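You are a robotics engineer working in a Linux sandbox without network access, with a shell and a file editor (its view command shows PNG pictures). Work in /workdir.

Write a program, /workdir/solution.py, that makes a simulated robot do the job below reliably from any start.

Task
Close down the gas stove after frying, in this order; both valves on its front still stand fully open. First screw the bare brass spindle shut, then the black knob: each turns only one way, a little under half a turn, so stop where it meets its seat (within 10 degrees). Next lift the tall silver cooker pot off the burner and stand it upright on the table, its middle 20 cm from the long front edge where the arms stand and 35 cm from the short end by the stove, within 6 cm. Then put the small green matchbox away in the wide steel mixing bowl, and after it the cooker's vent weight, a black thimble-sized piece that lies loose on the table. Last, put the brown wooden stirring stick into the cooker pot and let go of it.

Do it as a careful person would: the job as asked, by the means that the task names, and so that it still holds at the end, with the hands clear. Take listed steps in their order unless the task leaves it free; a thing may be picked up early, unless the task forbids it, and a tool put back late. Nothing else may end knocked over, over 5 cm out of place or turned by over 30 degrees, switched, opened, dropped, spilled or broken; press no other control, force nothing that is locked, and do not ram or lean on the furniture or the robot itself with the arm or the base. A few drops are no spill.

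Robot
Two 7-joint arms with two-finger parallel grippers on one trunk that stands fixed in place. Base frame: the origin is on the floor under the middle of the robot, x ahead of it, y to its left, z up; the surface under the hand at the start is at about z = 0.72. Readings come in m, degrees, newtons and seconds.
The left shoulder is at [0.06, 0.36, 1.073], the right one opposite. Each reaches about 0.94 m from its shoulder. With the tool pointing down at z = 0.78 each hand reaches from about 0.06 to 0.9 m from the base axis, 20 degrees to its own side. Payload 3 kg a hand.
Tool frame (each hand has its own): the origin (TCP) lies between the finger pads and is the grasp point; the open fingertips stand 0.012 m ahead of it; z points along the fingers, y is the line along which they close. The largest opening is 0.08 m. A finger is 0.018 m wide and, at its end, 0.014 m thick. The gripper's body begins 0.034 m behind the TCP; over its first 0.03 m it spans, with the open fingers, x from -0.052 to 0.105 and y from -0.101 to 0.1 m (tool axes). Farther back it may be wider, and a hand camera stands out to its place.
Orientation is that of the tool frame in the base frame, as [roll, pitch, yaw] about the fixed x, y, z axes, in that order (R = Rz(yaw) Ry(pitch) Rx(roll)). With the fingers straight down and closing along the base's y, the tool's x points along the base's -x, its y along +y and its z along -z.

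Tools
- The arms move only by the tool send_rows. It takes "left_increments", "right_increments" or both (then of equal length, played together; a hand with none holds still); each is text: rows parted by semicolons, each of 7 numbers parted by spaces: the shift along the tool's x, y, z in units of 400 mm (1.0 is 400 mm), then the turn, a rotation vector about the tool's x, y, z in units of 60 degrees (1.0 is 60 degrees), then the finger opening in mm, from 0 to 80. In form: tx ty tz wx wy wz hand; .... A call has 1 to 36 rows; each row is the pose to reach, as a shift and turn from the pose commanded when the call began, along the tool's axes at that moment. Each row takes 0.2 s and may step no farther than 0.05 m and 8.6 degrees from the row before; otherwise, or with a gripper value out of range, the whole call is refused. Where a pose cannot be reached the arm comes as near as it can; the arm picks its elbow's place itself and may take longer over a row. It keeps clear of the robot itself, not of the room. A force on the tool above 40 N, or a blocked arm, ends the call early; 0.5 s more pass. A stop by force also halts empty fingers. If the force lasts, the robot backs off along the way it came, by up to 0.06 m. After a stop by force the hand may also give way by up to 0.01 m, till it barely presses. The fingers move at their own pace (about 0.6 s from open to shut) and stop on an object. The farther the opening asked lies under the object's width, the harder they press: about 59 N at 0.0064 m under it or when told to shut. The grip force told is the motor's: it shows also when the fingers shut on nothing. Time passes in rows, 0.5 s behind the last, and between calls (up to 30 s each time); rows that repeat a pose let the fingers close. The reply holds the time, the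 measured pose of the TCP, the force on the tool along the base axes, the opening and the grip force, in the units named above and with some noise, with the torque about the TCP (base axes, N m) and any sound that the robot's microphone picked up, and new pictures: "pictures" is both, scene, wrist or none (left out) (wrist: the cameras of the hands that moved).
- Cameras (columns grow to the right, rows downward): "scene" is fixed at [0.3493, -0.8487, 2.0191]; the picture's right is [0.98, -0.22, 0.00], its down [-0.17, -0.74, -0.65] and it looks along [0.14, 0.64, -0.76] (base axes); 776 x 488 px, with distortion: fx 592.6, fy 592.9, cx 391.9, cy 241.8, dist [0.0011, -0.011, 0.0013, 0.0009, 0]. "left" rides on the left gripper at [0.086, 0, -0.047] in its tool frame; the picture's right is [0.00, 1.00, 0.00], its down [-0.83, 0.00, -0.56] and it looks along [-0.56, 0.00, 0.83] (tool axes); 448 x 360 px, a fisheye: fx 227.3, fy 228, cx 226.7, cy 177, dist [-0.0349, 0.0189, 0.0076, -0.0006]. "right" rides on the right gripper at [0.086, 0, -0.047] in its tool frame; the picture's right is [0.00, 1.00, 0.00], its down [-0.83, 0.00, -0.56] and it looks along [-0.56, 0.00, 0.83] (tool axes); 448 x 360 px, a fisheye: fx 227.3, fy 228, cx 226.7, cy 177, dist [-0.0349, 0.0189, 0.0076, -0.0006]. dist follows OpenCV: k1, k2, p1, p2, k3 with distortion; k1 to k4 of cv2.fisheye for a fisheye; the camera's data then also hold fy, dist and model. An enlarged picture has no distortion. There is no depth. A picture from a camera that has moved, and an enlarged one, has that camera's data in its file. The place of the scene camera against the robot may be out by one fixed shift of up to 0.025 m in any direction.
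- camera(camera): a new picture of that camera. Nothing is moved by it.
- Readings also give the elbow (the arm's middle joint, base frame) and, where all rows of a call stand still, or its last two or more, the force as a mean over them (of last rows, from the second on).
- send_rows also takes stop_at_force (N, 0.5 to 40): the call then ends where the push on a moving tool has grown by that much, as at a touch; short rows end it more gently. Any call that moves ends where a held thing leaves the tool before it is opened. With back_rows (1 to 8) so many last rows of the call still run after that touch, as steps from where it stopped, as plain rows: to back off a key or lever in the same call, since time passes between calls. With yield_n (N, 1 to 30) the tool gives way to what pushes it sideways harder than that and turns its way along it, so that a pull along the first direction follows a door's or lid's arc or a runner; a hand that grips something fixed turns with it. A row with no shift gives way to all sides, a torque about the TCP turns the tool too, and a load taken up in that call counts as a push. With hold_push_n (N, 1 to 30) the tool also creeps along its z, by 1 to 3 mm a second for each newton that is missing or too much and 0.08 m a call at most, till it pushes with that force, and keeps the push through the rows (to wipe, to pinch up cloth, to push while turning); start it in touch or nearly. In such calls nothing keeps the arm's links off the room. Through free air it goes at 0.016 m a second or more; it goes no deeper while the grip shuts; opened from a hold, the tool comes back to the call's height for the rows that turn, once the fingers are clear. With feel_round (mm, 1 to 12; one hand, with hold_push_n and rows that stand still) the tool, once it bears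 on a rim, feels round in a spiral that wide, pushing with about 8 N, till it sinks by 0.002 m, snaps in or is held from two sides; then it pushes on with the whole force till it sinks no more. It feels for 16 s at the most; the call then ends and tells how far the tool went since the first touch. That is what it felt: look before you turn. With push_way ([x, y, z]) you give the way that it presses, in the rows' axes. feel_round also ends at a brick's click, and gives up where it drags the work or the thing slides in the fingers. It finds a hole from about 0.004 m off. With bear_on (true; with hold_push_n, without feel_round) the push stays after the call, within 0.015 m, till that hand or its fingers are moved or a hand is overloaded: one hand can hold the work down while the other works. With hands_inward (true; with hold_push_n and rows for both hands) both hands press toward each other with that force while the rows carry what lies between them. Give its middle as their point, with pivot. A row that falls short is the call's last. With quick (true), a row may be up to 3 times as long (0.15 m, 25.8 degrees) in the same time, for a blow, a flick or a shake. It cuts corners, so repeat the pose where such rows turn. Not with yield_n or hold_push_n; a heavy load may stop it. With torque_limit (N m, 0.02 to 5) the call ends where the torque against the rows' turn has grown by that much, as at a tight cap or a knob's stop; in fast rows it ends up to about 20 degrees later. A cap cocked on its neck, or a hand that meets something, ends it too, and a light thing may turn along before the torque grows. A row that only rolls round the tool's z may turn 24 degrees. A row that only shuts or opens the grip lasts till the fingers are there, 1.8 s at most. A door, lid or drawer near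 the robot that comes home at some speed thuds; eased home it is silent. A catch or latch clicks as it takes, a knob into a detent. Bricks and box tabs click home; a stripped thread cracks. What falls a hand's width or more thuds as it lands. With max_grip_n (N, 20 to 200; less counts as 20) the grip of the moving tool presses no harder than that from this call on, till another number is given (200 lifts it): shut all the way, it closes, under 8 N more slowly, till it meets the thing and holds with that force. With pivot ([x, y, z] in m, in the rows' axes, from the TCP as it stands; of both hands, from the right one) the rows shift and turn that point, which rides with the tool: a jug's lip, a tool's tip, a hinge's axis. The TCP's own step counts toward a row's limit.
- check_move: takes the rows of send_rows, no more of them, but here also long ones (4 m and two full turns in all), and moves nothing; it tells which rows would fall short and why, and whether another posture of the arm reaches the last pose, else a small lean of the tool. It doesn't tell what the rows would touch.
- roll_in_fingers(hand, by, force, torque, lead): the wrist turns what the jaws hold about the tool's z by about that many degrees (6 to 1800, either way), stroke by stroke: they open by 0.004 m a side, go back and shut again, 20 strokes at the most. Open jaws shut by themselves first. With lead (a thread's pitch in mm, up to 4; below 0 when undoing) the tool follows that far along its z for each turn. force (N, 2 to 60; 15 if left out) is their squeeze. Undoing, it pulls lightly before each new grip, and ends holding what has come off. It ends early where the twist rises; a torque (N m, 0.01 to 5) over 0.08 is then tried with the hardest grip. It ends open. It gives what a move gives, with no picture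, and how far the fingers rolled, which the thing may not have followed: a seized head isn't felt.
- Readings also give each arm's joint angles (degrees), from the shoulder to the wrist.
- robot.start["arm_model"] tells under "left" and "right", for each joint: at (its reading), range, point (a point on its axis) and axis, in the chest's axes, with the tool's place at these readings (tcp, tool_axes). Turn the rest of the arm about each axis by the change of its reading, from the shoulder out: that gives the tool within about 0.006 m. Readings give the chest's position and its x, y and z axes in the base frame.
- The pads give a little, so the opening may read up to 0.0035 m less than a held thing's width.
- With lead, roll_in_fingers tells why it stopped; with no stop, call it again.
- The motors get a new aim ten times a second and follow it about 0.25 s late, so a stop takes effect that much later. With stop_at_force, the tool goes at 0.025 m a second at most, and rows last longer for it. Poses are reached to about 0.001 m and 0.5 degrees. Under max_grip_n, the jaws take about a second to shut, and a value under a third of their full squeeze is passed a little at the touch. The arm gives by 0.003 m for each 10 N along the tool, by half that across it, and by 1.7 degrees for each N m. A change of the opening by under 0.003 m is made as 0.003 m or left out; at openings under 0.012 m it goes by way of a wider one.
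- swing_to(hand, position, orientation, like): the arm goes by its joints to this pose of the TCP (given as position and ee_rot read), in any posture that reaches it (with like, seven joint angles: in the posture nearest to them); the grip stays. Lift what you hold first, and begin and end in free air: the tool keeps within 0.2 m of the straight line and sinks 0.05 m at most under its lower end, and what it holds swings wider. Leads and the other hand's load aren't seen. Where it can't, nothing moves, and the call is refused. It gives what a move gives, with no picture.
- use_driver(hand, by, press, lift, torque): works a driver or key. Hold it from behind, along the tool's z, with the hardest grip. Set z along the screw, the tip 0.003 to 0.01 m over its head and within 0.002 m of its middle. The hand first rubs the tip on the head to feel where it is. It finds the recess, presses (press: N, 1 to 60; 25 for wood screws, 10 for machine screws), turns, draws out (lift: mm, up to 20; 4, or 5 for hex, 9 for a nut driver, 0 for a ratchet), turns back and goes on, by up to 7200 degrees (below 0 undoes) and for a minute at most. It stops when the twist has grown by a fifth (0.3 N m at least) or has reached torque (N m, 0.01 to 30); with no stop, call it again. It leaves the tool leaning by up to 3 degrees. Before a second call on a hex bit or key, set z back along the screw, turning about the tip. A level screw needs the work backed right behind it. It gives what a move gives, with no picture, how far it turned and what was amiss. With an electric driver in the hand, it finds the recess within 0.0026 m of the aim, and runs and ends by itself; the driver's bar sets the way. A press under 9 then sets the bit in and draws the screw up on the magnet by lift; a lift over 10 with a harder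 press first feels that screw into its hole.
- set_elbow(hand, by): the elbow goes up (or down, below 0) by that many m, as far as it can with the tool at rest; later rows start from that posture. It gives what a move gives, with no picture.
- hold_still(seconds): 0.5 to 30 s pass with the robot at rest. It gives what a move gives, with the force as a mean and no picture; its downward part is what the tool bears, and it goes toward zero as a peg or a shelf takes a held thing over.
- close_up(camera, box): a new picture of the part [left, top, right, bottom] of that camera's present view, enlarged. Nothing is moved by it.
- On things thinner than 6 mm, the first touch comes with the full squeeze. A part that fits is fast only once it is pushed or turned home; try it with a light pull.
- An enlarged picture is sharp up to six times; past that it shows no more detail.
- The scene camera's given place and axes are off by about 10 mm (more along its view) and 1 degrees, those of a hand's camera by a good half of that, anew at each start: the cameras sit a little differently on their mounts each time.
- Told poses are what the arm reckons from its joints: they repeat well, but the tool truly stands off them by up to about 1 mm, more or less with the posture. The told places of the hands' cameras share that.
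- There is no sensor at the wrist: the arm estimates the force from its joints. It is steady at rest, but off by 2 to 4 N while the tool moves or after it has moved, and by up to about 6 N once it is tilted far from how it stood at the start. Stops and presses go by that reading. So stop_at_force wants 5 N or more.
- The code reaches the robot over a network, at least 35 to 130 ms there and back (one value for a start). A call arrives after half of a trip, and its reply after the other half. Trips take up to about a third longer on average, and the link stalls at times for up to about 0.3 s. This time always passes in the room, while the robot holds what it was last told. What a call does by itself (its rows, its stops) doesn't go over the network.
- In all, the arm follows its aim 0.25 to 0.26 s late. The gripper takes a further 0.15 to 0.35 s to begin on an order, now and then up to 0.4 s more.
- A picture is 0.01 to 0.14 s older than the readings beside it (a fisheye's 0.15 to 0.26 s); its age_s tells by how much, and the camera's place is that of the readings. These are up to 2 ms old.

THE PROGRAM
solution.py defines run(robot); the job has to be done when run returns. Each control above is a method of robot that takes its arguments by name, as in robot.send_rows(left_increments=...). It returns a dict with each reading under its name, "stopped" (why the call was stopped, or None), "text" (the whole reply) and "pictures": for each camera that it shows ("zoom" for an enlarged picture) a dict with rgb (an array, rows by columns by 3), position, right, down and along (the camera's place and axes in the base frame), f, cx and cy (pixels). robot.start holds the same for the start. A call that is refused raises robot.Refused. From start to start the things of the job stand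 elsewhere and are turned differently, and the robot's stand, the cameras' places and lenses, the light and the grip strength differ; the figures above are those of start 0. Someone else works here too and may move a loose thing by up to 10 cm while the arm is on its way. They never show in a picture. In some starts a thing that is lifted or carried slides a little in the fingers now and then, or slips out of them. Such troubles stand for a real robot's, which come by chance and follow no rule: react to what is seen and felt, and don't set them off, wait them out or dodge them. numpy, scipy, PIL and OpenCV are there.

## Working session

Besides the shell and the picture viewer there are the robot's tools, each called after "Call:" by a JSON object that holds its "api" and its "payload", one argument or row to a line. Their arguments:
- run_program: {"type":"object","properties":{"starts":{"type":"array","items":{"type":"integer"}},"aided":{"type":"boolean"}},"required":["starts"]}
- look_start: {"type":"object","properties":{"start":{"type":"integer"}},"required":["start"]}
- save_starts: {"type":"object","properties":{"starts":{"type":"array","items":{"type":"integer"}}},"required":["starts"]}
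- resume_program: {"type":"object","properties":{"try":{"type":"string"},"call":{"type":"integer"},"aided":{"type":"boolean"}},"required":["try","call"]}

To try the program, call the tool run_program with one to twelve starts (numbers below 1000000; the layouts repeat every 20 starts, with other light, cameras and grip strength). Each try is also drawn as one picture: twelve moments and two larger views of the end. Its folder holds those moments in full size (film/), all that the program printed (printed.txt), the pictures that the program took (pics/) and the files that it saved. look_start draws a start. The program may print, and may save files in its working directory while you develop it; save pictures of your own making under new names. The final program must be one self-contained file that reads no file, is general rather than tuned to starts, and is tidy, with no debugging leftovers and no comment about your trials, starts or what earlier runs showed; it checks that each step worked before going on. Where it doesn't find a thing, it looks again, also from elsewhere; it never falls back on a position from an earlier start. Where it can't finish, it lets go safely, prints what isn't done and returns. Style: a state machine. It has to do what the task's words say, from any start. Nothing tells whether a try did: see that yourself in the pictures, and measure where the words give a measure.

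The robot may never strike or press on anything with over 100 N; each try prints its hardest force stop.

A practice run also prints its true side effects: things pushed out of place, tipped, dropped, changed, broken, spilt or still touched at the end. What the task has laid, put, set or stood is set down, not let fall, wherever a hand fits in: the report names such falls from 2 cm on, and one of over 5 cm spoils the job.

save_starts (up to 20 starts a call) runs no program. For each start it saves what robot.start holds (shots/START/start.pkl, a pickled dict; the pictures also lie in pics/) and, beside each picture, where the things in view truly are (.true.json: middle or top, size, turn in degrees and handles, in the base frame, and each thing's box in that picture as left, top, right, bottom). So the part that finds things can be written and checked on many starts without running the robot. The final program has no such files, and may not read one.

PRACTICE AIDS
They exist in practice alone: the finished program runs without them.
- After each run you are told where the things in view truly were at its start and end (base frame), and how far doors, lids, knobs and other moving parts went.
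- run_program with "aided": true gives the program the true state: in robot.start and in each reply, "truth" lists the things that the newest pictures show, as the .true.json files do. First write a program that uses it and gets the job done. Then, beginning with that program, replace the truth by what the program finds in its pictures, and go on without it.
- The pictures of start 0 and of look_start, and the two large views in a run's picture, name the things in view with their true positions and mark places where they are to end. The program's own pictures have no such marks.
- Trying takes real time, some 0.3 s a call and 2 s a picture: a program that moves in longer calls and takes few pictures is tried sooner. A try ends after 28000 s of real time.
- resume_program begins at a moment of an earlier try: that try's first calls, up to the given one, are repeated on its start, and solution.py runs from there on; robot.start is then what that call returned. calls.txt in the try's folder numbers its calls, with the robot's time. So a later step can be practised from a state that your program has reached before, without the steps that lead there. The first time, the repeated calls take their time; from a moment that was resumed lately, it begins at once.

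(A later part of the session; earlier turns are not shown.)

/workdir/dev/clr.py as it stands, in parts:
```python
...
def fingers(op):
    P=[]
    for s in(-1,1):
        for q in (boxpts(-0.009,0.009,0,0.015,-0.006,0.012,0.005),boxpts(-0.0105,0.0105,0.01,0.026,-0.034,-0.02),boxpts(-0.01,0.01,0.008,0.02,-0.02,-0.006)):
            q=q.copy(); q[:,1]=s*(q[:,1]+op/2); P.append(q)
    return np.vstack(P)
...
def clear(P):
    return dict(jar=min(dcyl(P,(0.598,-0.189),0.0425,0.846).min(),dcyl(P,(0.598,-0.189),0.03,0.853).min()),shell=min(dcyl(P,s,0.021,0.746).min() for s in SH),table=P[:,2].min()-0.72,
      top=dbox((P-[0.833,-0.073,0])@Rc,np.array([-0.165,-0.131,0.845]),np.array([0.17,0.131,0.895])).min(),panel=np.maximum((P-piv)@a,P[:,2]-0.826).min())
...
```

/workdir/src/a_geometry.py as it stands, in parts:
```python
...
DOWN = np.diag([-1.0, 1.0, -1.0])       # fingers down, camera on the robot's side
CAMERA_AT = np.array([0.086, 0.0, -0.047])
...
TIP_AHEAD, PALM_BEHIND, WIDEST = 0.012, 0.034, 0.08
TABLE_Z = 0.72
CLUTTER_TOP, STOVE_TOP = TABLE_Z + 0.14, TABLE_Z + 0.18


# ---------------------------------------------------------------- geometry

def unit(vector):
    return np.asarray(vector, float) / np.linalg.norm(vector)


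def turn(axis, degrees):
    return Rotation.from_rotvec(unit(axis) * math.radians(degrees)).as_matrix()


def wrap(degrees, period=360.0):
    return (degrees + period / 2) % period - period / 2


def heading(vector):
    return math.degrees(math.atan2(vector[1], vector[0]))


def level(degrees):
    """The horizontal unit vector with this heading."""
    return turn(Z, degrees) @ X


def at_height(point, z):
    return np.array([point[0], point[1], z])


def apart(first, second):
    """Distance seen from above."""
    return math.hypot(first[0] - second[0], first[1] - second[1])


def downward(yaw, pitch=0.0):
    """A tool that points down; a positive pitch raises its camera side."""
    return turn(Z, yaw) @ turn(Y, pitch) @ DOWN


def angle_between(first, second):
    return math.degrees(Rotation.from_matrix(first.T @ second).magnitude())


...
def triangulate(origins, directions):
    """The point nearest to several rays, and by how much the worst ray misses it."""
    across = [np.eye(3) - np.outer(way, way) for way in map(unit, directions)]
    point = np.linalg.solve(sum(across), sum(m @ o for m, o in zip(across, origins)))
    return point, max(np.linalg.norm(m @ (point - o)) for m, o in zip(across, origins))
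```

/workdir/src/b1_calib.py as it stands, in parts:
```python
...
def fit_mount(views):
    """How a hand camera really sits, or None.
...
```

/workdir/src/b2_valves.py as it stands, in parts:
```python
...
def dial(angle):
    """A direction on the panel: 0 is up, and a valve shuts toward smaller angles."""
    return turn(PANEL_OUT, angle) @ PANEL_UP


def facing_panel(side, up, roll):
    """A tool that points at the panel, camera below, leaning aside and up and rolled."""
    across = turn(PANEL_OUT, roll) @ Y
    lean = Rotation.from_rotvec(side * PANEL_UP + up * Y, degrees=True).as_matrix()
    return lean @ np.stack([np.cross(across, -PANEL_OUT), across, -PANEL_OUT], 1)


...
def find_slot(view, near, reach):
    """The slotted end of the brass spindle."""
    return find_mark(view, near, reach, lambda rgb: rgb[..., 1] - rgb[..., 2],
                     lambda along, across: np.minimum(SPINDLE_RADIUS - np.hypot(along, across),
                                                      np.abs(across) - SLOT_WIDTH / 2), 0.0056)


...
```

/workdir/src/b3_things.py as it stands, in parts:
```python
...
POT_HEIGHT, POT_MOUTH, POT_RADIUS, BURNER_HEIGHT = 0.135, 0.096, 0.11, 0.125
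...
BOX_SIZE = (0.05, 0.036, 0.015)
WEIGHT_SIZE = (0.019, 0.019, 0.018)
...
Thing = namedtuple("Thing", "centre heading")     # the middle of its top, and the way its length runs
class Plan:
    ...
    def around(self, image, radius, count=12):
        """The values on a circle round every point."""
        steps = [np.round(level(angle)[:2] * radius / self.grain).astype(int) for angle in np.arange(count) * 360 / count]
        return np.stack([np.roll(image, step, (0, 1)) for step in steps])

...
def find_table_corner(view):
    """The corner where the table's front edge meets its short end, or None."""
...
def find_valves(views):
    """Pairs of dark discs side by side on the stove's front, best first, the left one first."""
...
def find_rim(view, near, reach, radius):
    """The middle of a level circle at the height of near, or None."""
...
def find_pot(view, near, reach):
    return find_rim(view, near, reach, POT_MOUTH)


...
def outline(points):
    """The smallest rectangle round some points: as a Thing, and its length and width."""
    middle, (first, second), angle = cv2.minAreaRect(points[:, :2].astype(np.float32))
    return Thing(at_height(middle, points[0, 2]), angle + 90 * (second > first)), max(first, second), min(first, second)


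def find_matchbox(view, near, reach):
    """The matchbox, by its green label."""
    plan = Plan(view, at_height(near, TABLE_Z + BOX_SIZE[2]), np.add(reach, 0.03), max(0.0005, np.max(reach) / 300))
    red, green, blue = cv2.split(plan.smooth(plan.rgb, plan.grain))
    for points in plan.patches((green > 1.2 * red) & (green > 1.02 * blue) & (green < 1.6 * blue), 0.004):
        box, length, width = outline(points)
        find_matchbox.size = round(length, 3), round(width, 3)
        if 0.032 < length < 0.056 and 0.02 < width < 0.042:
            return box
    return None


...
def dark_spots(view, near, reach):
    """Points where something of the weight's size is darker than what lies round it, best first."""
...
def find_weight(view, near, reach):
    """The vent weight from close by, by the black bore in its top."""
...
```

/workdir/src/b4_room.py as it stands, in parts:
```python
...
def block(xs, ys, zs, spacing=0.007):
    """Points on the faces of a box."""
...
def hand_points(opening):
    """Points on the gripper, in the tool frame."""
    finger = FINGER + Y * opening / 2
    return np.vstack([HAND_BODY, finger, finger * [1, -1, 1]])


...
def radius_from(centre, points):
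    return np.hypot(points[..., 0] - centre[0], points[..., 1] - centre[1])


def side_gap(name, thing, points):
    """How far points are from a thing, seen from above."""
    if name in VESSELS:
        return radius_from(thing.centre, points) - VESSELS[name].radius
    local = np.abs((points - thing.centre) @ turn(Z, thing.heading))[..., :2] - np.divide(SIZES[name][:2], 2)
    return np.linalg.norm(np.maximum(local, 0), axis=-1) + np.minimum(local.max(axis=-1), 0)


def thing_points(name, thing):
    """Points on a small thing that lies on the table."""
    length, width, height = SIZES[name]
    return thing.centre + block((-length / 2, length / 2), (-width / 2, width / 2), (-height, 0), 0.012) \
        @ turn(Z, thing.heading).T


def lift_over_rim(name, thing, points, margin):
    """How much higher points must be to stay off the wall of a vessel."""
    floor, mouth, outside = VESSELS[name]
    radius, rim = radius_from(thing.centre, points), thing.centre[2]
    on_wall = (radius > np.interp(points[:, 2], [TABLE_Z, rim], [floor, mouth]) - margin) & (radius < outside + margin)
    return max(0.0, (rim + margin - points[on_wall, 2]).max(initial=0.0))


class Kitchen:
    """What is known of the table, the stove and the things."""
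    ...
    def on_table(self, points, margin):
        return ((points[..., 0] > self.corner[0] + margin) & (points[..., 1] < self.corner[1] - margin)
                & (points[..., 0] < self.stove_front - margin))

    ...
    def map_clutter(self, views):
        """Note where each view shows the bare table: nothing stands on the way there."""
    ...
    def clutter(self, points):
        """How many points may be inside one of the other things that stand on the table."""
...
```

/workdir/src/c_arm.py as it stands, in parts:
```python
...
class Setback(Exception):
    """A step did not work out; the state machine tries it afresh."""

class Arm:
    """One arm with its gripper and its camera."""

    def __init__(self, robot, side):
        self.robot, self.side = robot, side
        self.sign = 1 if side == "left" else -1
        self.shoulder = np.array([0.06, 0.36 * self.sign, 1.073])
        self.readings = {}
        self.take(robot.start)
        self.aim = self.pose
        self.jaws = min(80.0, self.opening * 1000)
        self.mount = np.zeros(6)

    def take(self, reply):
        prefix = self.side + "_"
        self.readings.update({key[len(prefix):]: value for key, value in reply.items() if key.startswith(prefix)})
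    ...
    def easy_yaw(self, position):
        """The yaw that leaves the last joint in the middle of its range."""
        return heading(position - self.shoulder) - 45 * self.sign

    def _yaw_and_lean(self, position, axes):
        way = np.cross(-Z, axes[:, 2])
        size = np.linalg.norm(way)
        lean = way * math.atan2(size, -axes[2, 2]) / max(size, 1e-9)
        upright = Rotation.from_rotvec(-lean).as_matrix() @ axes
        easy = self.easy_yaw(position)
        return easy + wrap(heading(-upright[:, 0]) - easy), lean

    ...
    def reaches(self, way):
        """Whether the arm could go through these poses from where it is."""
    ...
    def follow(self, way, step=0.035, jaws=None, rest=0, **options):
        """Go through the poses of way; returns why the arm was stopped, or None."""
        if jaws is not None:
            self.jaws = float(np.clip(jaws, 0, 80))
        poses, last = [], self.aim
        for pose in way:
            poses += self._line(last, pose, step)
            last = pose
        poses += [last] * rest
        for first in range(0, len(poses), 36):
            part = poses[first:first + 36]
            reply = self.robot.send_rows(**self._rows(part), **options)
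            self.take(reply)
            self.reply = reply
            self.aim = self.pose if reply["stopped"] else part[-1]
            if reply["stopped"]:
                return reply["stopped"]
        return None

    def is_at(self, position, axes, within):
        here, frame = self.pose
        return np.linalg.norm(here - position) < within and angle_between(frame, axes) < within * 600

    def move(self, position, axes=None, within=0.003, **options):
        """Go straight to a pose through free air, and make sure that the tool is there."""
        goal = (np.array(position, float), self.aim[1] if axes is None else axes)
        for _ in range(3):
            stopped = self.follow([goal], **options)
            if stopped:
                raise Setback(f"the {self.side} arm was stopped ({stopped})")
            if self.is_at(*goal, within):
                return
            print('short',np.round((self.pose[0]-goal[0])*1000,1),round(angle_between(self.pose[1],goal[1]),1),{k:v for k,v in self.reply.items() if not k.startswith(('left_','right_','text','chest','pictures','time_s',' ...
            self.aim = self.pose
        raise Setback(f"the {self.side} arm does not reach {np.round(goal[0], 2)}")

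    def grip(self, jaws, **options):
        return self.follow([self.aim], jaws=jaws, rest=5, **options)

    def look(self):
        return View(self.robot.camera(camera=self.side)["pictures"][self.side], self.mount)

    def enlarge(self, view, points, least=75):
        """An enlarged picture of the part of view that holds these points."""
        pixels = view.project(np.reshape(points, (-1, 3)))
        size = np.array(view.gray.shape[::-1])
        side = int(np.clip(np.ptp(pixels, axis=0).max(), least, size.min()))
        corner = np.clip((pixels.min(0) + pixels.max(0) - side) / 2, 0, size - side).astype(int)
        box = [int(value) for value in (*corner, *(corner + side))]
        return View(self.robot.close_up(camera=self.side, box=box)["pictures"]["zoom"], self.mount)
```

View /workdir/v/m.png

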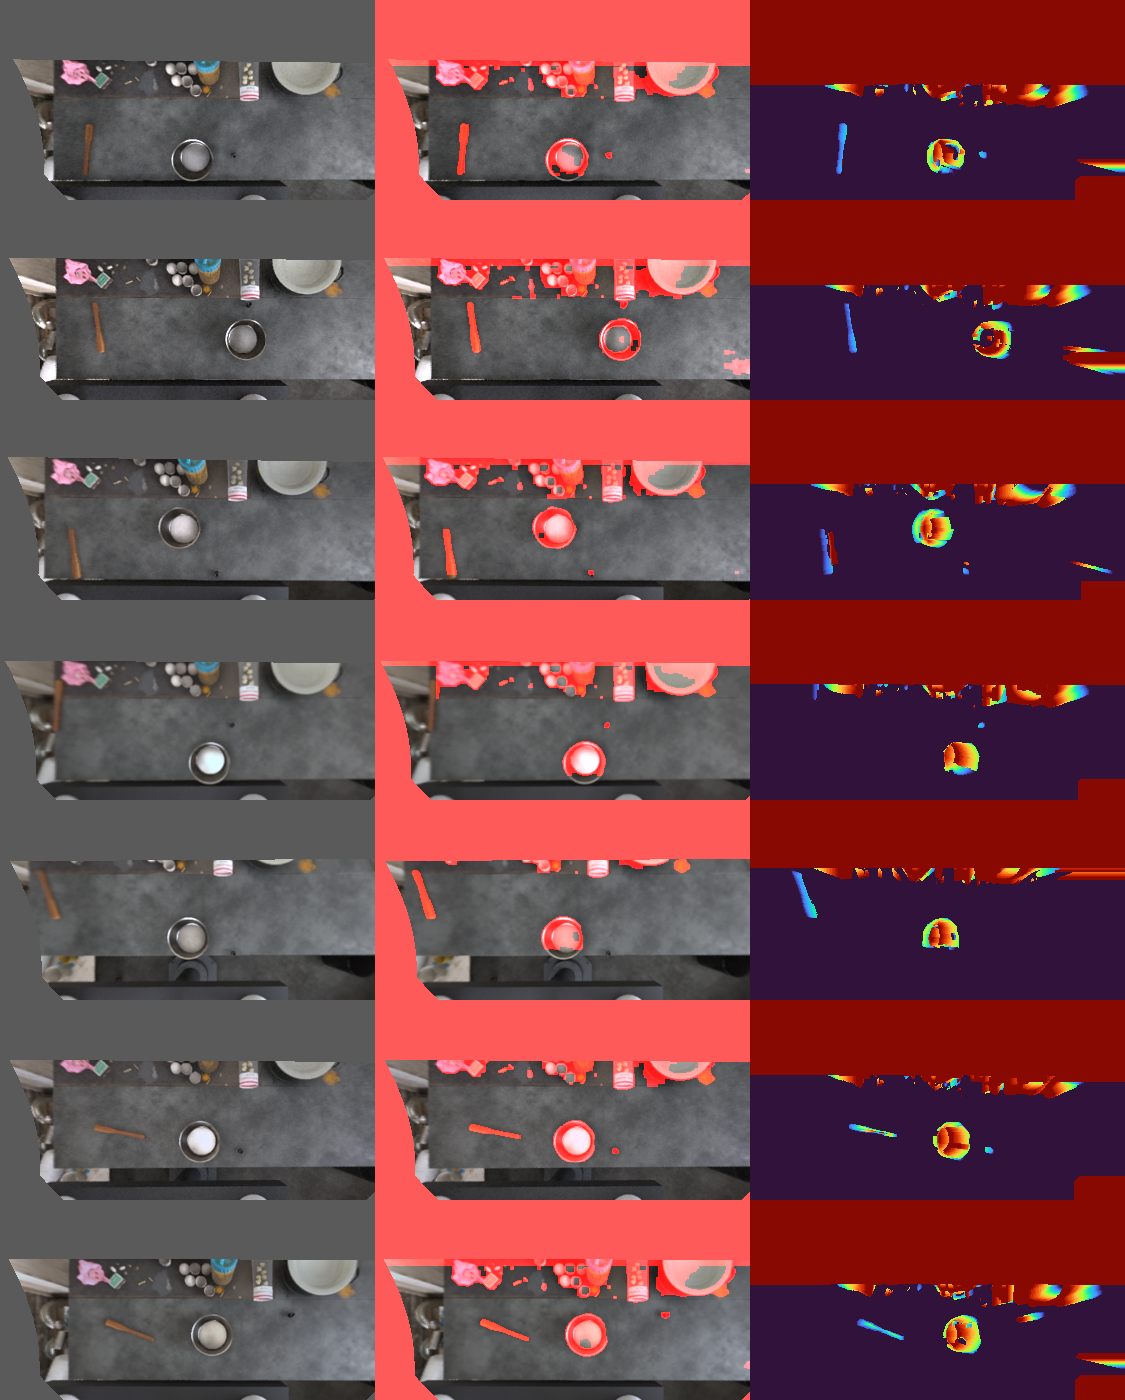

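```bash
cd /workdir; python3 - <<'E'
p='src/c_arm.py'; s=open(p).read()
s=s.replace("            self.reply = reply\n","            if reply['stopped']: log('stop', self.side, reply['stopped'], self.pose[0], self.force, self.opening)  # dev\n")
i=s.index("            print('short'"); j=s.index("\n",i)
s=s[:i]+"            log('short', self.side, goal[0], np.round((self.pose[0]-goal[0])*1000,1), round(angle_between(self.pose[1],goal[1]),1), self.readings['joint angles'])  # dev"+s[j:]
s=s.replace('''        self.mount = np.zeros(6)

''','''        self.mount = np.zeros(6)
        self.load = None

''',1)
s=s.replace('''class Arm:
''','''Load = namedtuple("Load", "name points width")           # what a hand holds, in the tool frame


class Arm:
''',1)
s=s.replace('''    def _yaw_and_lean(self''','''    def strain(self, position, axes):
        """How hard a pose is for this arm: near 0 where it is easy."""
        stretch = apart(position - axes[:, 2] * 0.21, self.shoulder)
        twist = abs(self._yaw_and_lean(position, axes)[0] - self.easy_yaw(position))
        return 8 * max(0.0, 0.3 - stretch) + 15 * max(0.0, stretch - 0.7) + (twist / 140) ** 4

    @property
    def holds(self):
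        """The name of what the fingers still hold, or None."""
        if self.load and self.opening < self.load.width / 2:
            self.load = None
        return self.load and self.load.name

    def _yaw_and_lean(self''',1)
s=s.replace('''    def grip(self, jaws, **options):
        return self.follow([self.aim], jaws=jaws, rest=5, **options)
''','''    def way_to(self, position, axes, via=()):
        """Poses that lead to a pose at a height that clears all in front of the stove."""
        here, frame = self.aim
        points = np.vstack([hand_points(WIDEST), *([self.load.points] if self.load else [])])
        height = STOVE_TOP + 0.012 - min((points @ frame[2]).min(), (points @ axes[2]).min())
        way = [(at_height(here, height), frame)] if here[2] < height else []
        way += [(at_height(point, height), frame) for point in via]
        if position[2] < height:
            way.append((at_height(position, height), axes))
        return way + [(position, axes)]

    def travel(self, position, axes, via=(), **options):
        way = self.way_to(position, axes, via)
        stopped = self.follow(way[:-1], **options)
        if stopped:
            raise Setback(f"the {self.side} arm was stopped ({stopped})")
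        self.move(position, axes, **options)

    def feel_to(self, position, force=7, **options):
        """Go slowly to a position, stopping at a touch; returns by how much the tool stayed short."""
        self.follow([(position, self.aim[1])], step=0.005, stop_at_force=force, **options)
        return np.linalg.norm(self.pose[0] - position)

    def open(self, width):
        self.load = None
        self.follow([self.aim], jaws=width * 1000, rest=4)

    def shut(self, force=200):
        self.follow([self.aim], jaws=0, rest=7, max_grip_n=force)

    def look_from(self, place, axes):
        """A picture with the camera at this place, or as near to it as the arm gets."""
        stopped = self.follow(self.way_to(place - axes @ CAMERA_AT, axes), rest=1)
        if stopped:
            raise Setback(f"the {self.side} arm was stopped ({stopped})")
        if not self.is_at(*self.aim, 0.003):
            self.aim = self.pose
        return self.look()
''')
s=s.replace('''        """An enlarged picture of the part of view that holds these points."""''','''        """An enlarged picture of the part of view that holds these points, least pixels wide or more."""''')
open(p,'w').write(s)
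E
cat > src/d_plan.py <<'E'
# ---------------------------------------------------------------- planning

Grasp = namedtuple("Grasp", "arm position axes width opening")
PITCHES = (0, 15, -15, 30, -30)
LIFTS = (0.0, 0.03, 0.06, 0.1)


def crowding(gap):
    """The cost of passing something so closely."""
    return 100.0 if gap < 0.002 else 2 * max(0.0, 1 - gap / 0.03) ** 2


def holds_on(name, thing, anywhere):
    """Where and how the fingers can close on a thing: (cost, point, yaw, width)."""
    if name == "weight":
        return [(0.0, thing.centre, yaw, WEIGHT_SIZE[1]) for yaw in range(0, 360, 15)]
    if name == "matchbox":
        return [(quarter % 2 * 1.5, thing.centre, thing.heading + 90 * quarter, BOX_SIZE[1 - quarter % 2])
                for quarter in range(4)]
    places = np.linspace(-0.08, 0.08, 5) if anywhere else (-0.08, 0.08)
    return [(3 * abs(along) if anywhere else 0.2 * (along > 0) + 0.5 * ((along > 0) != (flip > 0)),
             thing.centre + level(thing.heading) * along, thing.heading + flip, 0.023 if along > 0.03 else 0.014)
            for along in places for flip in (0, 180)]


def grasps(kitchen, arms, name, thing, anywhere=False, things=None):
    """The ways to take a thing off the table with their costs, best first."""
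    found = []
    for cost, point, yaw, width in holds_on(name, thing, anywhere):
        opening = width + (0.012 if name == "matchbox" else 0.018)
        for pitch in PITCHES:
            axes = downward(yaw, pitch)
            hand = hand_points(opening) @ axes.T
            position = at_height(point, TABLE_Z + 0.002 - hand[:, 2].min())
            swept = np.vstack([position + hand + Z * lift for lift in LIFTS])
            room = crowding(kitchen.gap(swept, (name,), things)) + min(3.0, kitchen.clutter(position + hand) / 40)
            found += [(cost + room + abs(pitch) / 40 + arm.strain(position, axes), Grasp(arm, position, axes, width, opening))
                      for arm in arms]
    return sorted((entry for entry in found if entry[0] < 20), key=lambda entry: entry[0])


def first_reached(arm_of, entries, way_of, most=40):
    """The first of some ranked entries whose way the arm can go."""
    return next((entry for _, entry in entries[:most] if arm_of(entry).reaches(way_of(entry))), None)


def places_in(kitchen, arm, name, spot):
    """Poses that set the held thing as low into the bowl as the hand allows, best first."""
    bowl, load, found = kitchen.things["bowl"], arm.load, []
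    hand = hand_points(load.width + RELEASE)
    for yaw in range(0, 360, 15):
        for pitch in PITCHES:
            axes = downward(yaw, pitch)
            held = load.points @ axes.T
            middle = held.mean(axis=0)
            way = np.linalg.svd((held - middle)[:, :2], full_matrices=False)[2][0]
            centre = bowl.centre + np.append(way, 0) * 0.012 if spot is None else spot
            position = at_height(centre - middle, TABLE_Z + 0.004 - held[:, 2].min())
            fall = lift_over_rim("bowl", bowl, position + hand @ axes.T, 0.004)
            position = position + Z * fall
            tilt = np.ptp(held[:, 2]) - SIZES[name][2]
            gap = kitchen.gap(position + hand @ axes.T, ("bowl", name))
            found.append((60 * (fall + tilt) + crowding(gap) + arm.strain(position, axes), (position, axes)))
    return sorted((entry for entry in found if entry[0] < 20), key=lambda entry: entry[0])


def places_in_pot(kitchen, arm):
    """Poses that stand the held stick on the pot's floor, as flat as the hand allows, best first."""
    pot, load, found = kitchen.things["pot"], arm.load, []
    hand = hand_points(load.width + RELEASE)
    side = 1 if load.points[:, 0].mean() < 0 else -1
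    for yaw in range(0, 360, 15):
        for pitch in range(-10, 80, 2):
            axes = downward(yaw, side * pitch)
            held = load.points @ axes.T
            way = level(yaw) * side
            slope = np.ptp(held[:, 2])
            foot = pot.centre + way * (0.083 - (held @ way).max()) - np.cross(Z, way) * (held @ np.cross(Z, way)).mean()
            position = at_height(foot, TABLE_Z + 0.005 - held[:, 2].min())
            if held[held[:, 2].argmin()] @ way > 0 and slope < 0.16 \
                    and lift_over_rim("pot", pot, position + np.vstack([hand @ axes.T, held]), 0.005) == 0:
                found.append((10 * slope + arm.strain(position, axes), (position, axes)))
                break
    return sorted(found, key=lambda entry: entry[0])


def free_places(kitchen, arm, things, reachers):
    """Poses that lay the held thing where it has room and the reachers can take it again, best first."""
    load, found = arm.load, []
    hand = hand_points(load.width + RELEASE)
    here, frame = arm.aim
    for x in kitchen.corner[0] + np.arange(0.05, 0.31, 0.04):
        for y in kitchen.corner[1] - np.arange(0.05, 1.0, 0.04):
            for swing in range(-180, 180, 30):
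                axes = turn(Z, swing - heading(frame[:, 1]) + 90) @ frame
                held = load.points @ axes.T
                position = np.array([x, y, TABLE_Z]) - at_height(held.mean(axis=0), held[:, 2].min())
                strain = arm.strain(position, axes)
                if strain > 1 or not kitchen.on_table(position + held, 0.03).all():
                    continue
                room = min(kitchen.gap(position + held, (load.name,), things), 0.2)
                if room > 0.03:
                    far = sum(max(0.0, abs(apart((x, y), other.shoulder) - 0.47) - 0.12) for other in reachers)
                    found.append((strain + 10 * (far - room) + 0.5 * apart(position, here), (position, axes)))
    return [(cost, (position, axes)) for cost, (position, axes) in sorted(found, key=lambda entry: entry[0])[:150]
            if kitchen.gap(position + hand @ axes.T, (load.name,)) > 0.015
            and kitchen.clutter(position + np.vstack([hand, load.points]) @ axes.T + Z * 0.003) < 5]


def pot_spot(kitchen, without):
    """Where the pot is to stand: near its goal, and clear of the things around."""
    goal = at_height(kitchen.corner + [POT_FROM_FRONT, -POT_FROM_END, 0], TABLE_Z + POT_HEIGHT)
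    others = [(name, thing) for name, thing in kitchen.things.items() if name not in ("pot", *without)]

    def room(spot):
        return min((side_gap(name, thing, spot) - POT_RADIUS for name, thing in others), default=1.0)

    spots = [goal + level(angle) * radius for radius in (0, 0.01, 0.02, 0.03, 0.04) for angle in range(0, 360, 20)]
    best = min(spots, key=lambda spot: 0.6 * apart(spot, goal) - min(room(spot), 0.025))
    return best, room(best)


# The knob sits too deep under the cooktop for a grip, so a corner of the shut
# fingers pushes its fin round: one corner for the first stroke, another for the rest.
PUSH_CORNERS = (np.array([-0.008, -0.014, 0.012]), np.array([0.008, -0.014, 0.012]))
PUSH_LEANS = np.array([[80, -23, 11, 38], [120, -27, 17, 39], [150, -29, 17, 41]], float)
LAST_LEAN = (-16, 1, 44)
SHUT_FINGERS = block((-0.008, 0.008), (-0.014, 0.014), (-0.006, 0.012), 0.001)


def push_pose(pivot, stroke, angle, lead=0.0):
    """The pose whose fingertip touches the fin at this angle, and presses into it by lead."""
    radius, depth = 0.013, 0.021
    lean = [np.interp(angle, PUSH_LEANS[:, 0], column) for column in PUSH_LEANS.T[1:]] if stroke == 0 else LAST_LEAN
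    axes, corner = facing_panel(*lean), PUSH_CORNERS[stroke]
    along, behind = dial(angle), dial(angle + 90)
    finger = (SHUT_FINGERS - corner) @ axes.T
    beside_fin = (finger @ PANEL_OUT + depth < FIN_TOP - 0.001) & (finger @ along + radius < FIN_REACH - 0.001)
    aside = FIN_HALF_WIDTH - (finger[beside_fin] @ behind).min() - lead
    return pivot + PANEL_OUT * depth + along * radius + behind * aside - axes @ corner, axes


E
cat > src/e_job.py <<'E'
# ---------------------------------------------------------------- the job

STEPS = {"spindle": "shut the brass spindle", "knob": "shut the black knob", "pot": "stand the pot on the table",
         "matchbox": "put the matchbox in the bowl", "weight": "put the vent weight in the bowl",
         "stick": "put the stick in the pot"}
GRIP_FORCES = {"matchbox": 20, "weight": 40, "stick": 200}
FINDERS = {"bowl": find_bowl, "matchbox": find_matchbox, "stick": find_stick}
TRIES = 6


class Job:
    """The state machine: each state is a method that returns the name of the next one."""

    def __init__(self, robot):
        self.robot = robot
        self.left, self.right = self.arms = Arm(robot, "left"), Arm(robot, "right")
        self.kitchen = Kitchen()
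        self.done = set()
        self.slot = None
        self.spindle_turned = 0.0

    def run(self):
        state, setbacks = "calibrate", Counter()
        while state != "end":
            try:
                log('STATE', state, self.left.readings.get('time'))  # dev
                state = getattr(self, state)()
            except (Setback, self.robot.Refused) as trouble:
                print(f"{state}: {trouble}")
                setbacks[state] += 1
                self.back_off()
                if setbacks[state] >= TRIES:
                    self.let_go()
                    break
        for step, words in STEPS.items():
            if step not in self.done:
                print("not done:", words)

    # -- the states

    def calibrate(self):
        """Learn how the hand cameras sit, from pictures of the fingers."""
        for arm in (self.right, self.left):
            self.park(arm)
            arm.open(WIDEST)
            position, axes = arm.pose
            view = arm.look()
            mount = fit_mount({finger: arm.enlarge(view, position + axes @ [0.003, finger * 0.05, 0], least=110)
                               for finger in (-1, 1)})
            if mount is None:
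                arm.move(position, turn(Z, 15) @ axes)
                raise Setback(f"the {arm.side} fingers do not show clearly")
            arm.mount = mount
        return "survey"

    def survey(self):
        """Find the table's edges, the valves, the loose things and what else stands about."""
        kitchen, wide, front = self.kitchen, [], []
        shift = self.next_shift()
        for arm in (self.right, self.left):
            self.use(arm)
            wide.append(arm.look_from(np.array([0.36, 0.22 * arm.sign, 1.22]) + shift, downward(0, 20)))
            front.append(arm.look_from(np.array([0.42, 0.12 * arm.sign, 1.12]) + shift, downward(0, -5)))
        kitchen.corner = find_table_corner(wide[-1])
        pairs = find_valves(front)
        if kitchen.corner is None or not pairs:
            raise Setback("the table's corner or the valves are not seen")
        kitchen.valves = dict(zip(("spindle", "knob"), pairs[0]))
        log('corner', kitchen.corner, kitchen.valves)  # dev
        views = wide + front + self.search(SIZES.keys() | {"bowl"}, whole=True)
        kitchen.map_clutter(views)
        return "spindle"

    def spindle(self):
        """Turn the spindle in short strokes until its slot shows that it has met the seat."""
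        arm = self.use(self.left)
        arm.open(0.024)
        tip = self.measure_valve(arm, "spindle", find_slot, SPINDLE_LENGTH).point
        hold, upright = tip - PANEL_OUT * 0.003, facing_panel(0, 40, 0)
        first = turn(PANEL_OUT, 10) @ upright
        arm.travel(hold + PANEL_OUT * 0.03, first)
        idle = 0
        moved = self.read_slot(arm, tip)
        while idle < (1 if self.spindle_turned > VALVE_TRAVEL - 6 else 3):
            stroke = np.clip(VALVE_TRAVEL + 8 - self.spindle_turned, 14, 40)
            if arm.feel_to(hold, force=10) > 0.004:
                raise Setback("the fingers do not get round the spindle")
            arm.shut()
            if arm.opening < 0.003:
                raise Setback("the fingers missed the spindle")
            arm.follow([(hold, turn(PANEL_OUT, -stroke * part) @ first) for part in np.linspace(0.125, 1, 8)])
            arm.open(0.024)
            arm.move(hold + PANEL_OUT * 0.03, first, step=0.015)
            moved = self.read_slot(arm, tip)
            idle = idle + 1 if moved < 4 else 0
            log('spindle', stroke, moved, self.spindle_turned)  # dev
        if self.spindle_turned < VALVE_TRAVEL - 15:
            raise Setback("the spindle does not turn any further")
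        self.done.add("spindle")
        return "knob"

    def knob(self):
        """Push the knob's fin round until it bears on the seat and its pointer stands up."""
        arm = self.use(self.right)
        arm.shut()
        for pushes in range(5):
            mark = self.measure_valve(arm, "knob", find_pointer, FIN_TOP)
            angle = wrap(mark.angle - VALVE_TRAVEL / 2, 180) + VALVE_TRAVEL / 2
            pivot = mark.point - PANEL_OUT * FIN_TOP - dial(angle) * POINTER_RADIUS
            log('knob', angle, pivot)  # dev
            if abs(angle) < 5:
                self.done.add("knob")
                return "make_room"
            self.push_knob(arm, pivot, angle)
        raise Setback("the knob is not shut yet")

    def make_room(self):
        """Lay aside what is in the pot's way, or what the pot would hem in."""
        kitchen = self.kitchen
        self.search({"bowl", "stick"})
        spot, room = pot_spot(kitchen, ("stick", "weight"))
        if room < 0.003:
            raise Setback("there is no room for the pot")
        for name in ("stick", "weight"):
            later = {**kitchen.things, "pot": Thing(spot, 0.0)}
            thing = kitchen.things[name]
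            ways = grasps(kitchen, self.arms, name, thing, things=later)
            blocks = side_gap(name, thing, spot) < POT_RADIUS + 0.02
            hemmed = apart(thing.centre, spot) < 0.3 and (not ways or ways[0][0] > 1.5)
            log('room', name, blocks, hemmed, ways and ways[0][0])  # dev
            if self.holder(name) or blocks or hemmed:
                arm = self.holder(name) or self.take(name, anywhere=True)
                self.lay_aside(arm, later, [arm])
        return "pot"

    def pot(self):
        """Carry the pot by its rim to its place, and set it down by feel."""
        arm = self.use(self.left)
        if not arm.holds:
            self.take_pot(arm)
        spot, _ = pot_spot(self.kitchen, ())
        axes = arm.aim[1]
        goal = spot - axes @ arm.load.points[0]
        arm.move(at_height(goal, max(arm.aim[0][2], goal[2] + 0.04)), step=0.02)
        arm.move(goal + Z * 0.03, step=0.015)
        short = arm.feel_to(goal - Z * 0.008, force=6)
        log('pot down', short, arm.force)  # dev
        if not arm.holds:
            raise Setback("the pot has left the fingers")
        arm.feel_to(arm.pose[0] - Z * 0.001, force=8)
        arm.open(0.05)
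        arm.move(goal + Z * 0.14, step=0.02)
        pot = self.look_at_pot(arm, spot)
        if pot is None or apart(pot.centre, spot) > 0.015:
            raise Setback("the pot does not stand at its place")
        self.done.add("pot")
        return "matchbox"

    def matchbox(self):
        self.put_in_bowl("matchbox")
        return "weight"

    def weight(self):
        self.put_in_bowl("weight")
        return "stick"

    def stick(self):
        """Stand the stick's far end on the pot's floor before letting go of the near one."""
        arm = self.holder("stick") or self.take("stick")
        self.lower_into(arm, "pot", lambda: places_in_pot(self.kitchen, arm))
        self.done.add("stick")
        return "review"

    def review(self):
        for arm in self.arms:
            self.park(arm)
        return "end"

    # -- looking

    def next_shift(self):
        """A change of the viewpoint, another one each time."""
        self.looks = getattr(self, "looks", -1) + 1
        return level(self.looks * 137) * 0.04 * (self.looks > 0)

    def search(self, names, whole=False):
        """Look over the table from several places until all these things are found; returns the views."""
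        kitchen, missing, views = self.kitchen, set(names), []
        x = kitchen.stove_front - 0.05
        tours = {self.left: [(0.36, 0.22, 20), (x, kitchen.corner[1] - 0.1, 8), (x, kitchen.corner[1] - 0.35, 8)],
                 self.right: [(0.36, -0.25, 20), (x, kitchen.corner[1] - 0.55, 8), (x, kitchen.corner[1] - 0.8, 8)]}
        shift = self.next_shift()
        for arm in self.arms:
            for x, y, pitch in tours[arm]:
                if not missing and not whole:
                    return views
                if arm.holds:
                    continue
                views.append(self.use(arm).look_from(np.array([x, y, 1.2]) + shift, downward(0, pitch)))
                middle = np.array([kitchen.corner[0] + 0.22, y, TABLE_Z])
                for name in sorted(missing):
                    if self.spot(arm, views[-1], name, middle, (0.27, 0.42)):
                        missing.remove(name)
        if missing:
            raise Setback(f"not found: {', '.join(sorted(missing))}")
        return views

    def spot(self, arm, view, name, near, reach):
        """Look for a thing in a view, and note where it is; returns it, or None."""
        if name == "weight":
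            thing = self.spot_weight(arm, view, near, reach)
        else:
            thing = FINDERS[name](view, near, reach)
        log('spot', arm.side, name, thing and (thing.centre, round(thing.heading)))  # dev
        if thing is not None:
            self.kitchen.things[name] = thing
        return thing

    def spot_weight(self, arm, view, near, reach):
        """Try the dark spots of a view one by one, enlarged, for the weight's bore."""
        kitchen = self.kitchen
        spots = [point for point, _ in dark_spots(view, near, reach) if kitchen.on_table(point, -0.015)
                 and all(side_gap(name, thing, point) > 0 for name, thing in kitchen.things.items() if name != "weight")]
        for point in spots[:4]:
            weight = find_weight(arm.enlarge(view, point + block(*[(-0.025, 0.025)] * 3, 1)), point, 0.012)
            log('  bore', point, find_weight.score)  # dev
            if weight:
                return weight
        return None

    def measure_valve(self, arm, name, finder, height):
        """The mark on a valve, seen from two sides."""
        foot, origins, marks = self.kitchen.valves[name], [], []
        near, shift = foot + PANEL_OUT * (height - 0.008), self.next_shift() / 3
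        for side in (1, -1):
            place = foot + turn(Y, 8) @ PANEL_OUT * 0.21 + Y * 0.06 * side * arm.sign + shift
            view = arm.enlarge(arm.look_from(place, facing_panel(0, 38, 0)), near + block(*[(-0.02, 0.02)] * 3, 1))
            origins.append(view.position)
            marks.append(finder(view, near, 0.025))
        if None in marks:
            raise Setback(f"the {name} is not seen")
        point, miss = triangulate(origins, [mark.point - origin for mark, origin in zip(marks, origins)])
        log('valve', name, point, miss, [mark.angle for mark in marks])  # dev
        if miss > 0.002 or abs((point - foot) @ PANEL_OUT - height) > 0.025:
            raise Setback(f"the two views of the {name} disagree")
        return Mark(point, marks[0].angle + wrap(marks[1].angle - marks[0].angle, 180) / 2)

    def read_slot(self, arm, tip):
        """How far the spindle has turned since its slot was last read."""
        view = arm.look()
        mark = find_slot(arm.enlarge(view, tip), tip, 0.006)
        if mark is None:
            raise Setback("the spindle's slot is not seen")
        moved = 0.0 if self.slot is None else wrap(self.slot - mark.angle - 45, 180) + 45
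        self.slot = mark.angle
        self.spindle_turned += moved
        return moved

    def look_at_pot(self, arm, near):
        """The pot, seen from over its near side; it stands on the burner or on the table."""
        view = arm.look_from(near + [-0.17, 0, 0.24], downward(0, 0))
        pot = find_pot(view, near, 0.14)
        log('pot', pot, find_rim.score)  # dev
        if pot is not None:
            self.kitchen.things["pot"] = pot
        return pot

    # -- handling

    def park(self, arm):
        place = np.array([0.24, 0.66 * arm.sign, 1.18])
        if apart(arm.aim[0], place) > 0.01:
            arm.travel(place, DOWN, step=0.045)

    def use(self, arm):
        """Get the other arm out of this one's way."""
        self.park(self.right if arm is self.left else self.left)
        return arm

    def holder(self, name):
        return next((arm for arm in self.arms if arm.holds == name), None)

    def push_knob(self, arm, pivot, angle):
        """One stroke on the knob's fin; the arm's give tells how hard the knob resists."""
        stroke, end = (0, 53) if angle > 75 else (1, 0)
        position, axes = push_pose(pivot, stroke, angle, lead=-0.005)
        arm.travel(position - axes[:, 2] * 0.06, axes)
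        arm.move(position - axes[:, 2] * 0.025)
        if arm.feel_to(position, force=10) > 0.004:
            raise Setback("the fingers do not get behind the knob's fin")
        lead, aimed = 0.005, angle
        for _ in range(14):
            start, aimed = min(angle, aimed), max(angle - 15, end)
            if stroke == 1 and angle < 10:
                lead = min(lead + 0.002, 0.012)
            if arm.follow([push_pose(pivot, stroke, part, lead) for part in np.linspace(start, aimed, 4)[1:]], step=0.004):
                break
            angle = min(np.arange(aimed - 20, aimed + 45),
                        key=lambda part: abs((arm.pose[0] - push_pose(pivot, stroke, part)[0]) @ dial(part + 90)))
            give = (arm.pose[0] - arm.aim[0]) @ dial(angle + 90)
            log('  push', aimed, angle, round(give * 1000, 1), round(np.linalg.norm(arm.force)))  # dev
            if angle < end + 5 if stroke == 0 else give > 0.0095 and angle < 10:
                break
            lead = np.clip(give, 0.003, 0.012)
        position, axes = push_pose(pivot, stroke, angle, lead=-0.004)
        arm.follow([(position, axes), (position - axes[:, 2] * 0.06, axes)], step=0.01)

    def take_pot(self, arm):
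        """Grip the pot's rim on the near side and lift it clear."""
        kitchen = self.kitchen
        near = at_height(kitchen.valves["spindle"] + X * 0.15, TABLE_Z + BURNER_HEIGHT + POT_HEIGHT)
        pot = self.look_at_pot(arm, kitchen.things["pot"].centre if "pot" in kitchen.things else near)
        if pot is None:
            kitchen.things.pop("pot", None)
            raise Setback("the pot is not seen")
        axes = downward(-90)
        hold = pot.centre - X * (POT_MOUTH + 0.002) - Z * 0.024
        arm.travel(hold + Z * 0.06, axes, jaws=50)
        if arm.feel_to(hold, force=10) > 0.004:
            raise Setback("the fingers do not get over the pot's rim")
        arm.shut()
        arm.load = Load("pot", np.array([axes.T @ (pot.centre - hold)]), 0.004)
        if not arm.holds:
            raise Setback("the fingers missed the pot's rim")
        arm.move(hold + Z * 0.06, step=0.006, within=0.008)
        log('pot up', arm.force, arm.opening)  # dev

    def take(self, name, anywhere=False, arms=None):
        """Pick a small thing up from the table, having seen it again from just above; returns the arm."""
        kitchen, grasp = self.kitchen, None
        over = 0.2 if name == "stick" else 0.13

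        def way_of(grasp):
            return grasp.arm.way_to(grasp.position + Z * over, grasp.axes) + [(grasp.position, grasp.axes)]

        for _ in range(5):
            thing = kitchen.things[name]
            ways = grasps(kitchen, arms or self.arms, name, thing, anywhere)
            if ways:
                self.use(ways[0][1].arm)
            grasp = first_reached(lambda grasp: grasp.arm, ways, way_of)
            if grasp is None:
                self.search({name, "bowl"})
                raise Setback(f"no hand gets at the {name}")
            log('grasp', name, grasp.arm.side, grasp.position, [(round(c, 2), g.arm.side[0], g is grasp) for c, g in ways[:3]], round(heading(-grasp.axes[:, 0])), round(math.degrees(math.asin(grasp.axes[2, 0]))))  # dev
            arm = self.use(grasp.arm)
            arm.travel(grasp.position + Z * over, grasp.axes, jaws=grasp.opening * 1000)
            seen = self.spot(arm, arm.look(), name, thing.centre, 0.12)
            if seen is None:
                self.search({name})
            elif apart(seen.centre, thing.centre) < 0.012 and abs(wrap(seen.heading - thing.heading, 180)) < 8:
                break
        else:
            raise Setback(f"the {name} is not seen from close by")
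        swing = turn(Z, wrap(seen.heading - thing.heading, 180))
        position, axes = seen.centre + swing @ (grasp.position - thing.centre), swing @ grasp.axes
        arm.move(position + Z * 0.045, axes, step=0.025)
        arm.look()  # dev
        short = arm.feel_to(position)
        log('down', short, arm.force)  # dev
        if short > 0.005:
            raise Setback(f"the fingers do not get down to the {name}")
        arm.shut(GRIP_FORCES[name])
        position, axes = arm.pose
        arm.load = Load(name, (thing_points(name, seen) - position) @ axes, grasp.width)
        log('shut', arm.opening, grasp.width, arm.force)  # dev
        if abs(arm.opening - grasp.width) > 0.007:
            arm.open(grasp.opening)
            raise Setback(f"the fingers missed the {name}")
        arm.move(arm.aim[0] + Z * 0.04, step=0.008)
        arm.look()  # dev
        return arm

    def round_pot(self, start, end):
        """Points that lead round the pot, so that nothing can fall into it on the way."""
        pot = self.kitchen.things.get("pot")
        line = np.linspace(start, end, 30)
        if pot is None or radius_from(pot.centre, line).min() > POT_RADIUS + 0.02:
            return []
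        first, last = (heading(point - pot.centre) for point in (start, end))
        return [pot.centre + level(angle) * (POT_RADIUS + 0.04) for angle in np.linspace(first, last, 6)[1:-1]]

    def lower_into(self, arm, vessel, places):
        """Bring the held thing over a vessel, see that again, lower the thing into it and let go."""
        kitchen, name = self.kitchen, arm.holds
        over = 0.16 if vessel == "pot" else 0.14

        def way_of(pose):
            return arm.way_to(pose[0] + Z * over, pose[1]) + [pose]

        for _ in range(4):
            known = kitchen.things[vessel]
            ranked = places()
            pose = first_reached(lambda pose: arm, ranked, way_of)
            if pose is None:
                raise Setback(f"the {arm.side} hand does not get into the {vessel}")
            position, axes = pose
            log('place', name, position, [round(c, 2) for c, p in ranked if p is pose], round(heading(-axes[:, 0])), round(math.degrees(math.asin(axes[2, 0]))))  # dev
            arm.travel(position + Z * over, axes, self.round_pot(arm.aim[0], position) if vessel == "bowl" else (), step=0.025)
            seen = (find_pot if vessel == "pot" else find_bowl)(arm.look(), known.centre, 0.12)
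            log('vessel', seen, find_rim.score)  # dev
            if seen is None:
                raise Setback(f"the {vessel} is not seen")
            kitchen.things[vessel] = seen
            if apart(seen.centre, known.centre) < 0.012:
                break
        else:
            raise Setback(f"the {vessel} does not stay where it is")
        position = position + seen.centre - known.centre
        arm.move(position + Z * (0.13 if vessel == "pot" else 0.05), step=0.02)
        short = arm.feel_to(position, force=6)
        log('lowered', short, arm.force, arm.opening)  # dev
        if not arm.holds or short > 0.015:
            raise Setback(f"the {name} does not go down into the {vessel}")
        held = arm.pose[0] + arm.load.points.mean(axis=0) @ arm.pose[1].T
        arm.open(arm.opening + RELEASE)
        arm.move(position + Z * over, step=0.015)
        del kitchen.things[name]
        return held

    def put_in_bowl(self, name):
        kitchen = self.kitchen
        arm = self.holder(name) or self.take(name, arms=[self.left] if name == "matchbox" else None)

        def places():
            spot = None
            if name == "weight":
                spot = kitchen.things["bowl"].centre - unit(self.box_offset) * 0.027
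            return places_in(kitchen, arm, name, spot)

        held = self.lower_into(arm, "bowl", places)
        if name == "matchbox":
            self.box_offset = at_height(held - kitchen.things["bowl"].centre, 0)
        arm.enlarge(arm.look(), held + block(*[(-0.05, 0.05)] * 3, 1))  # dev
        self.done.add(name)

    def lay_aside(self, arm, things, reachers):
        """Lay the held thing on a free part of the table."""
        kitchen, name = self.kitchen, arm.holds
        pose = first_reached(lambda pose: arm, free_places(kitchen, arm, things, reachers), lambda pose: arm.way_to(*pose))
        if pose is None:
            raise Setback(f"there is no free place for the {name}")
        position, axes = pose
        log('aside', name, position, round(heading(-axes[:, 0])))  # dev
        arm.travel(position + Z * 0.03, axes, step=0.025)
        arm.feel_to(position, force=6)
        if not arm.holds:
            raise Setback(f"the {name} has left the fingers")
        kitchen.things[name], _, _ = outline(position + arm.load.points @ axes.T)
        arm.open(arm.opening + RELEASE)
        arm.move(position + Z * 0.2, step=0.025)
        if not self.spot(arm, arm.look(), name, kitchen.things[name].centre, 0.12):
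            self.search({name})

    # -- when something has gone wrong

    def back_off(self):
        """Free the hands from whatever they touch and raise them; a load stays in its hand."""
        for arm in self.arms:
            position, axes = arm.pose
            arm.aim = position, axes
            if position[2] > 1.1:
                continue
            if not arm.holds and arm.jaws == 0 and arm.opening > 0.002:
                arm.open(arm.opening + 0.016)
            away = Z if arm.holds else -axes[:, 2]
            arm.follow([(position + away * 0.04, axes), (position + away * 0.04 + Z * 0.05, axes)], step=0.01)

    def let_go(self):
        """Set down whatever a hand still holds, and get the hands clear."""
        for arm in self.arms:
            try:
                if arm.holds:
                    arm.feel_to(at_height(arm.aim[0], TABLE_Z), force=6)
                    arm.open(arm.opening + 0.03)
                self.park(arm)
            except (Setback, self.robot.Refused) as trouble:
                print(trouble)


def run(robot):
    Job(robot).run()
E
python3 - <<'E'
p='/workdir/src/a_geometry.py'; s=open(p).read()
s=s.replace("CLUTTER_TOP, STOVE_TOP = TABLE_Z + 0.14, TABLE_Z + 0.18\n","""CLUTTER_TOP, STOVE_TOP = TABLE_Z + 0.14, TABLE_Z + 0.18
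POT_FROM_FRONT, POT_FROM_END = 0.20, 0.35
VALVE_TRAVEL = 160.0
RELEASE = 0.012                          # how much wider the fingers open to let go
np.set_printoptions(precision=4, suppress=True, linewidth=200, legacy='1.25')  # dev
def log(*a): print(*[round(float(x), 4) if isinstance(x, float) else x for x in a])  # dev
""")
open(p,'w').write(s)
import re
p='/workdir/src/b3_things.py'; s=open(p).read()
s=re.sub(r'(\n +find_\w+\.(score|size) = [^\n]*)',r'\1  # dev',s)
open(p,'w').write(s)
E
cat > build.sh <<'E'
#!/bin/sh
# build.sh [final]: concatenates src/ into solution.py; "final" drops the lines marked "# dev"
cd /workdir
if [ "$1" = final ]; then cat src/*.py | grep -v '# dev$' > solution.py; else cat src/*.py > solution.py; fi
python3 -m py_compile solution.py
E
chmod +x build.sh; ./build.sh; python3 -c "import numpy; print(numpy.__version__)"
```

```text
2.3.5
```

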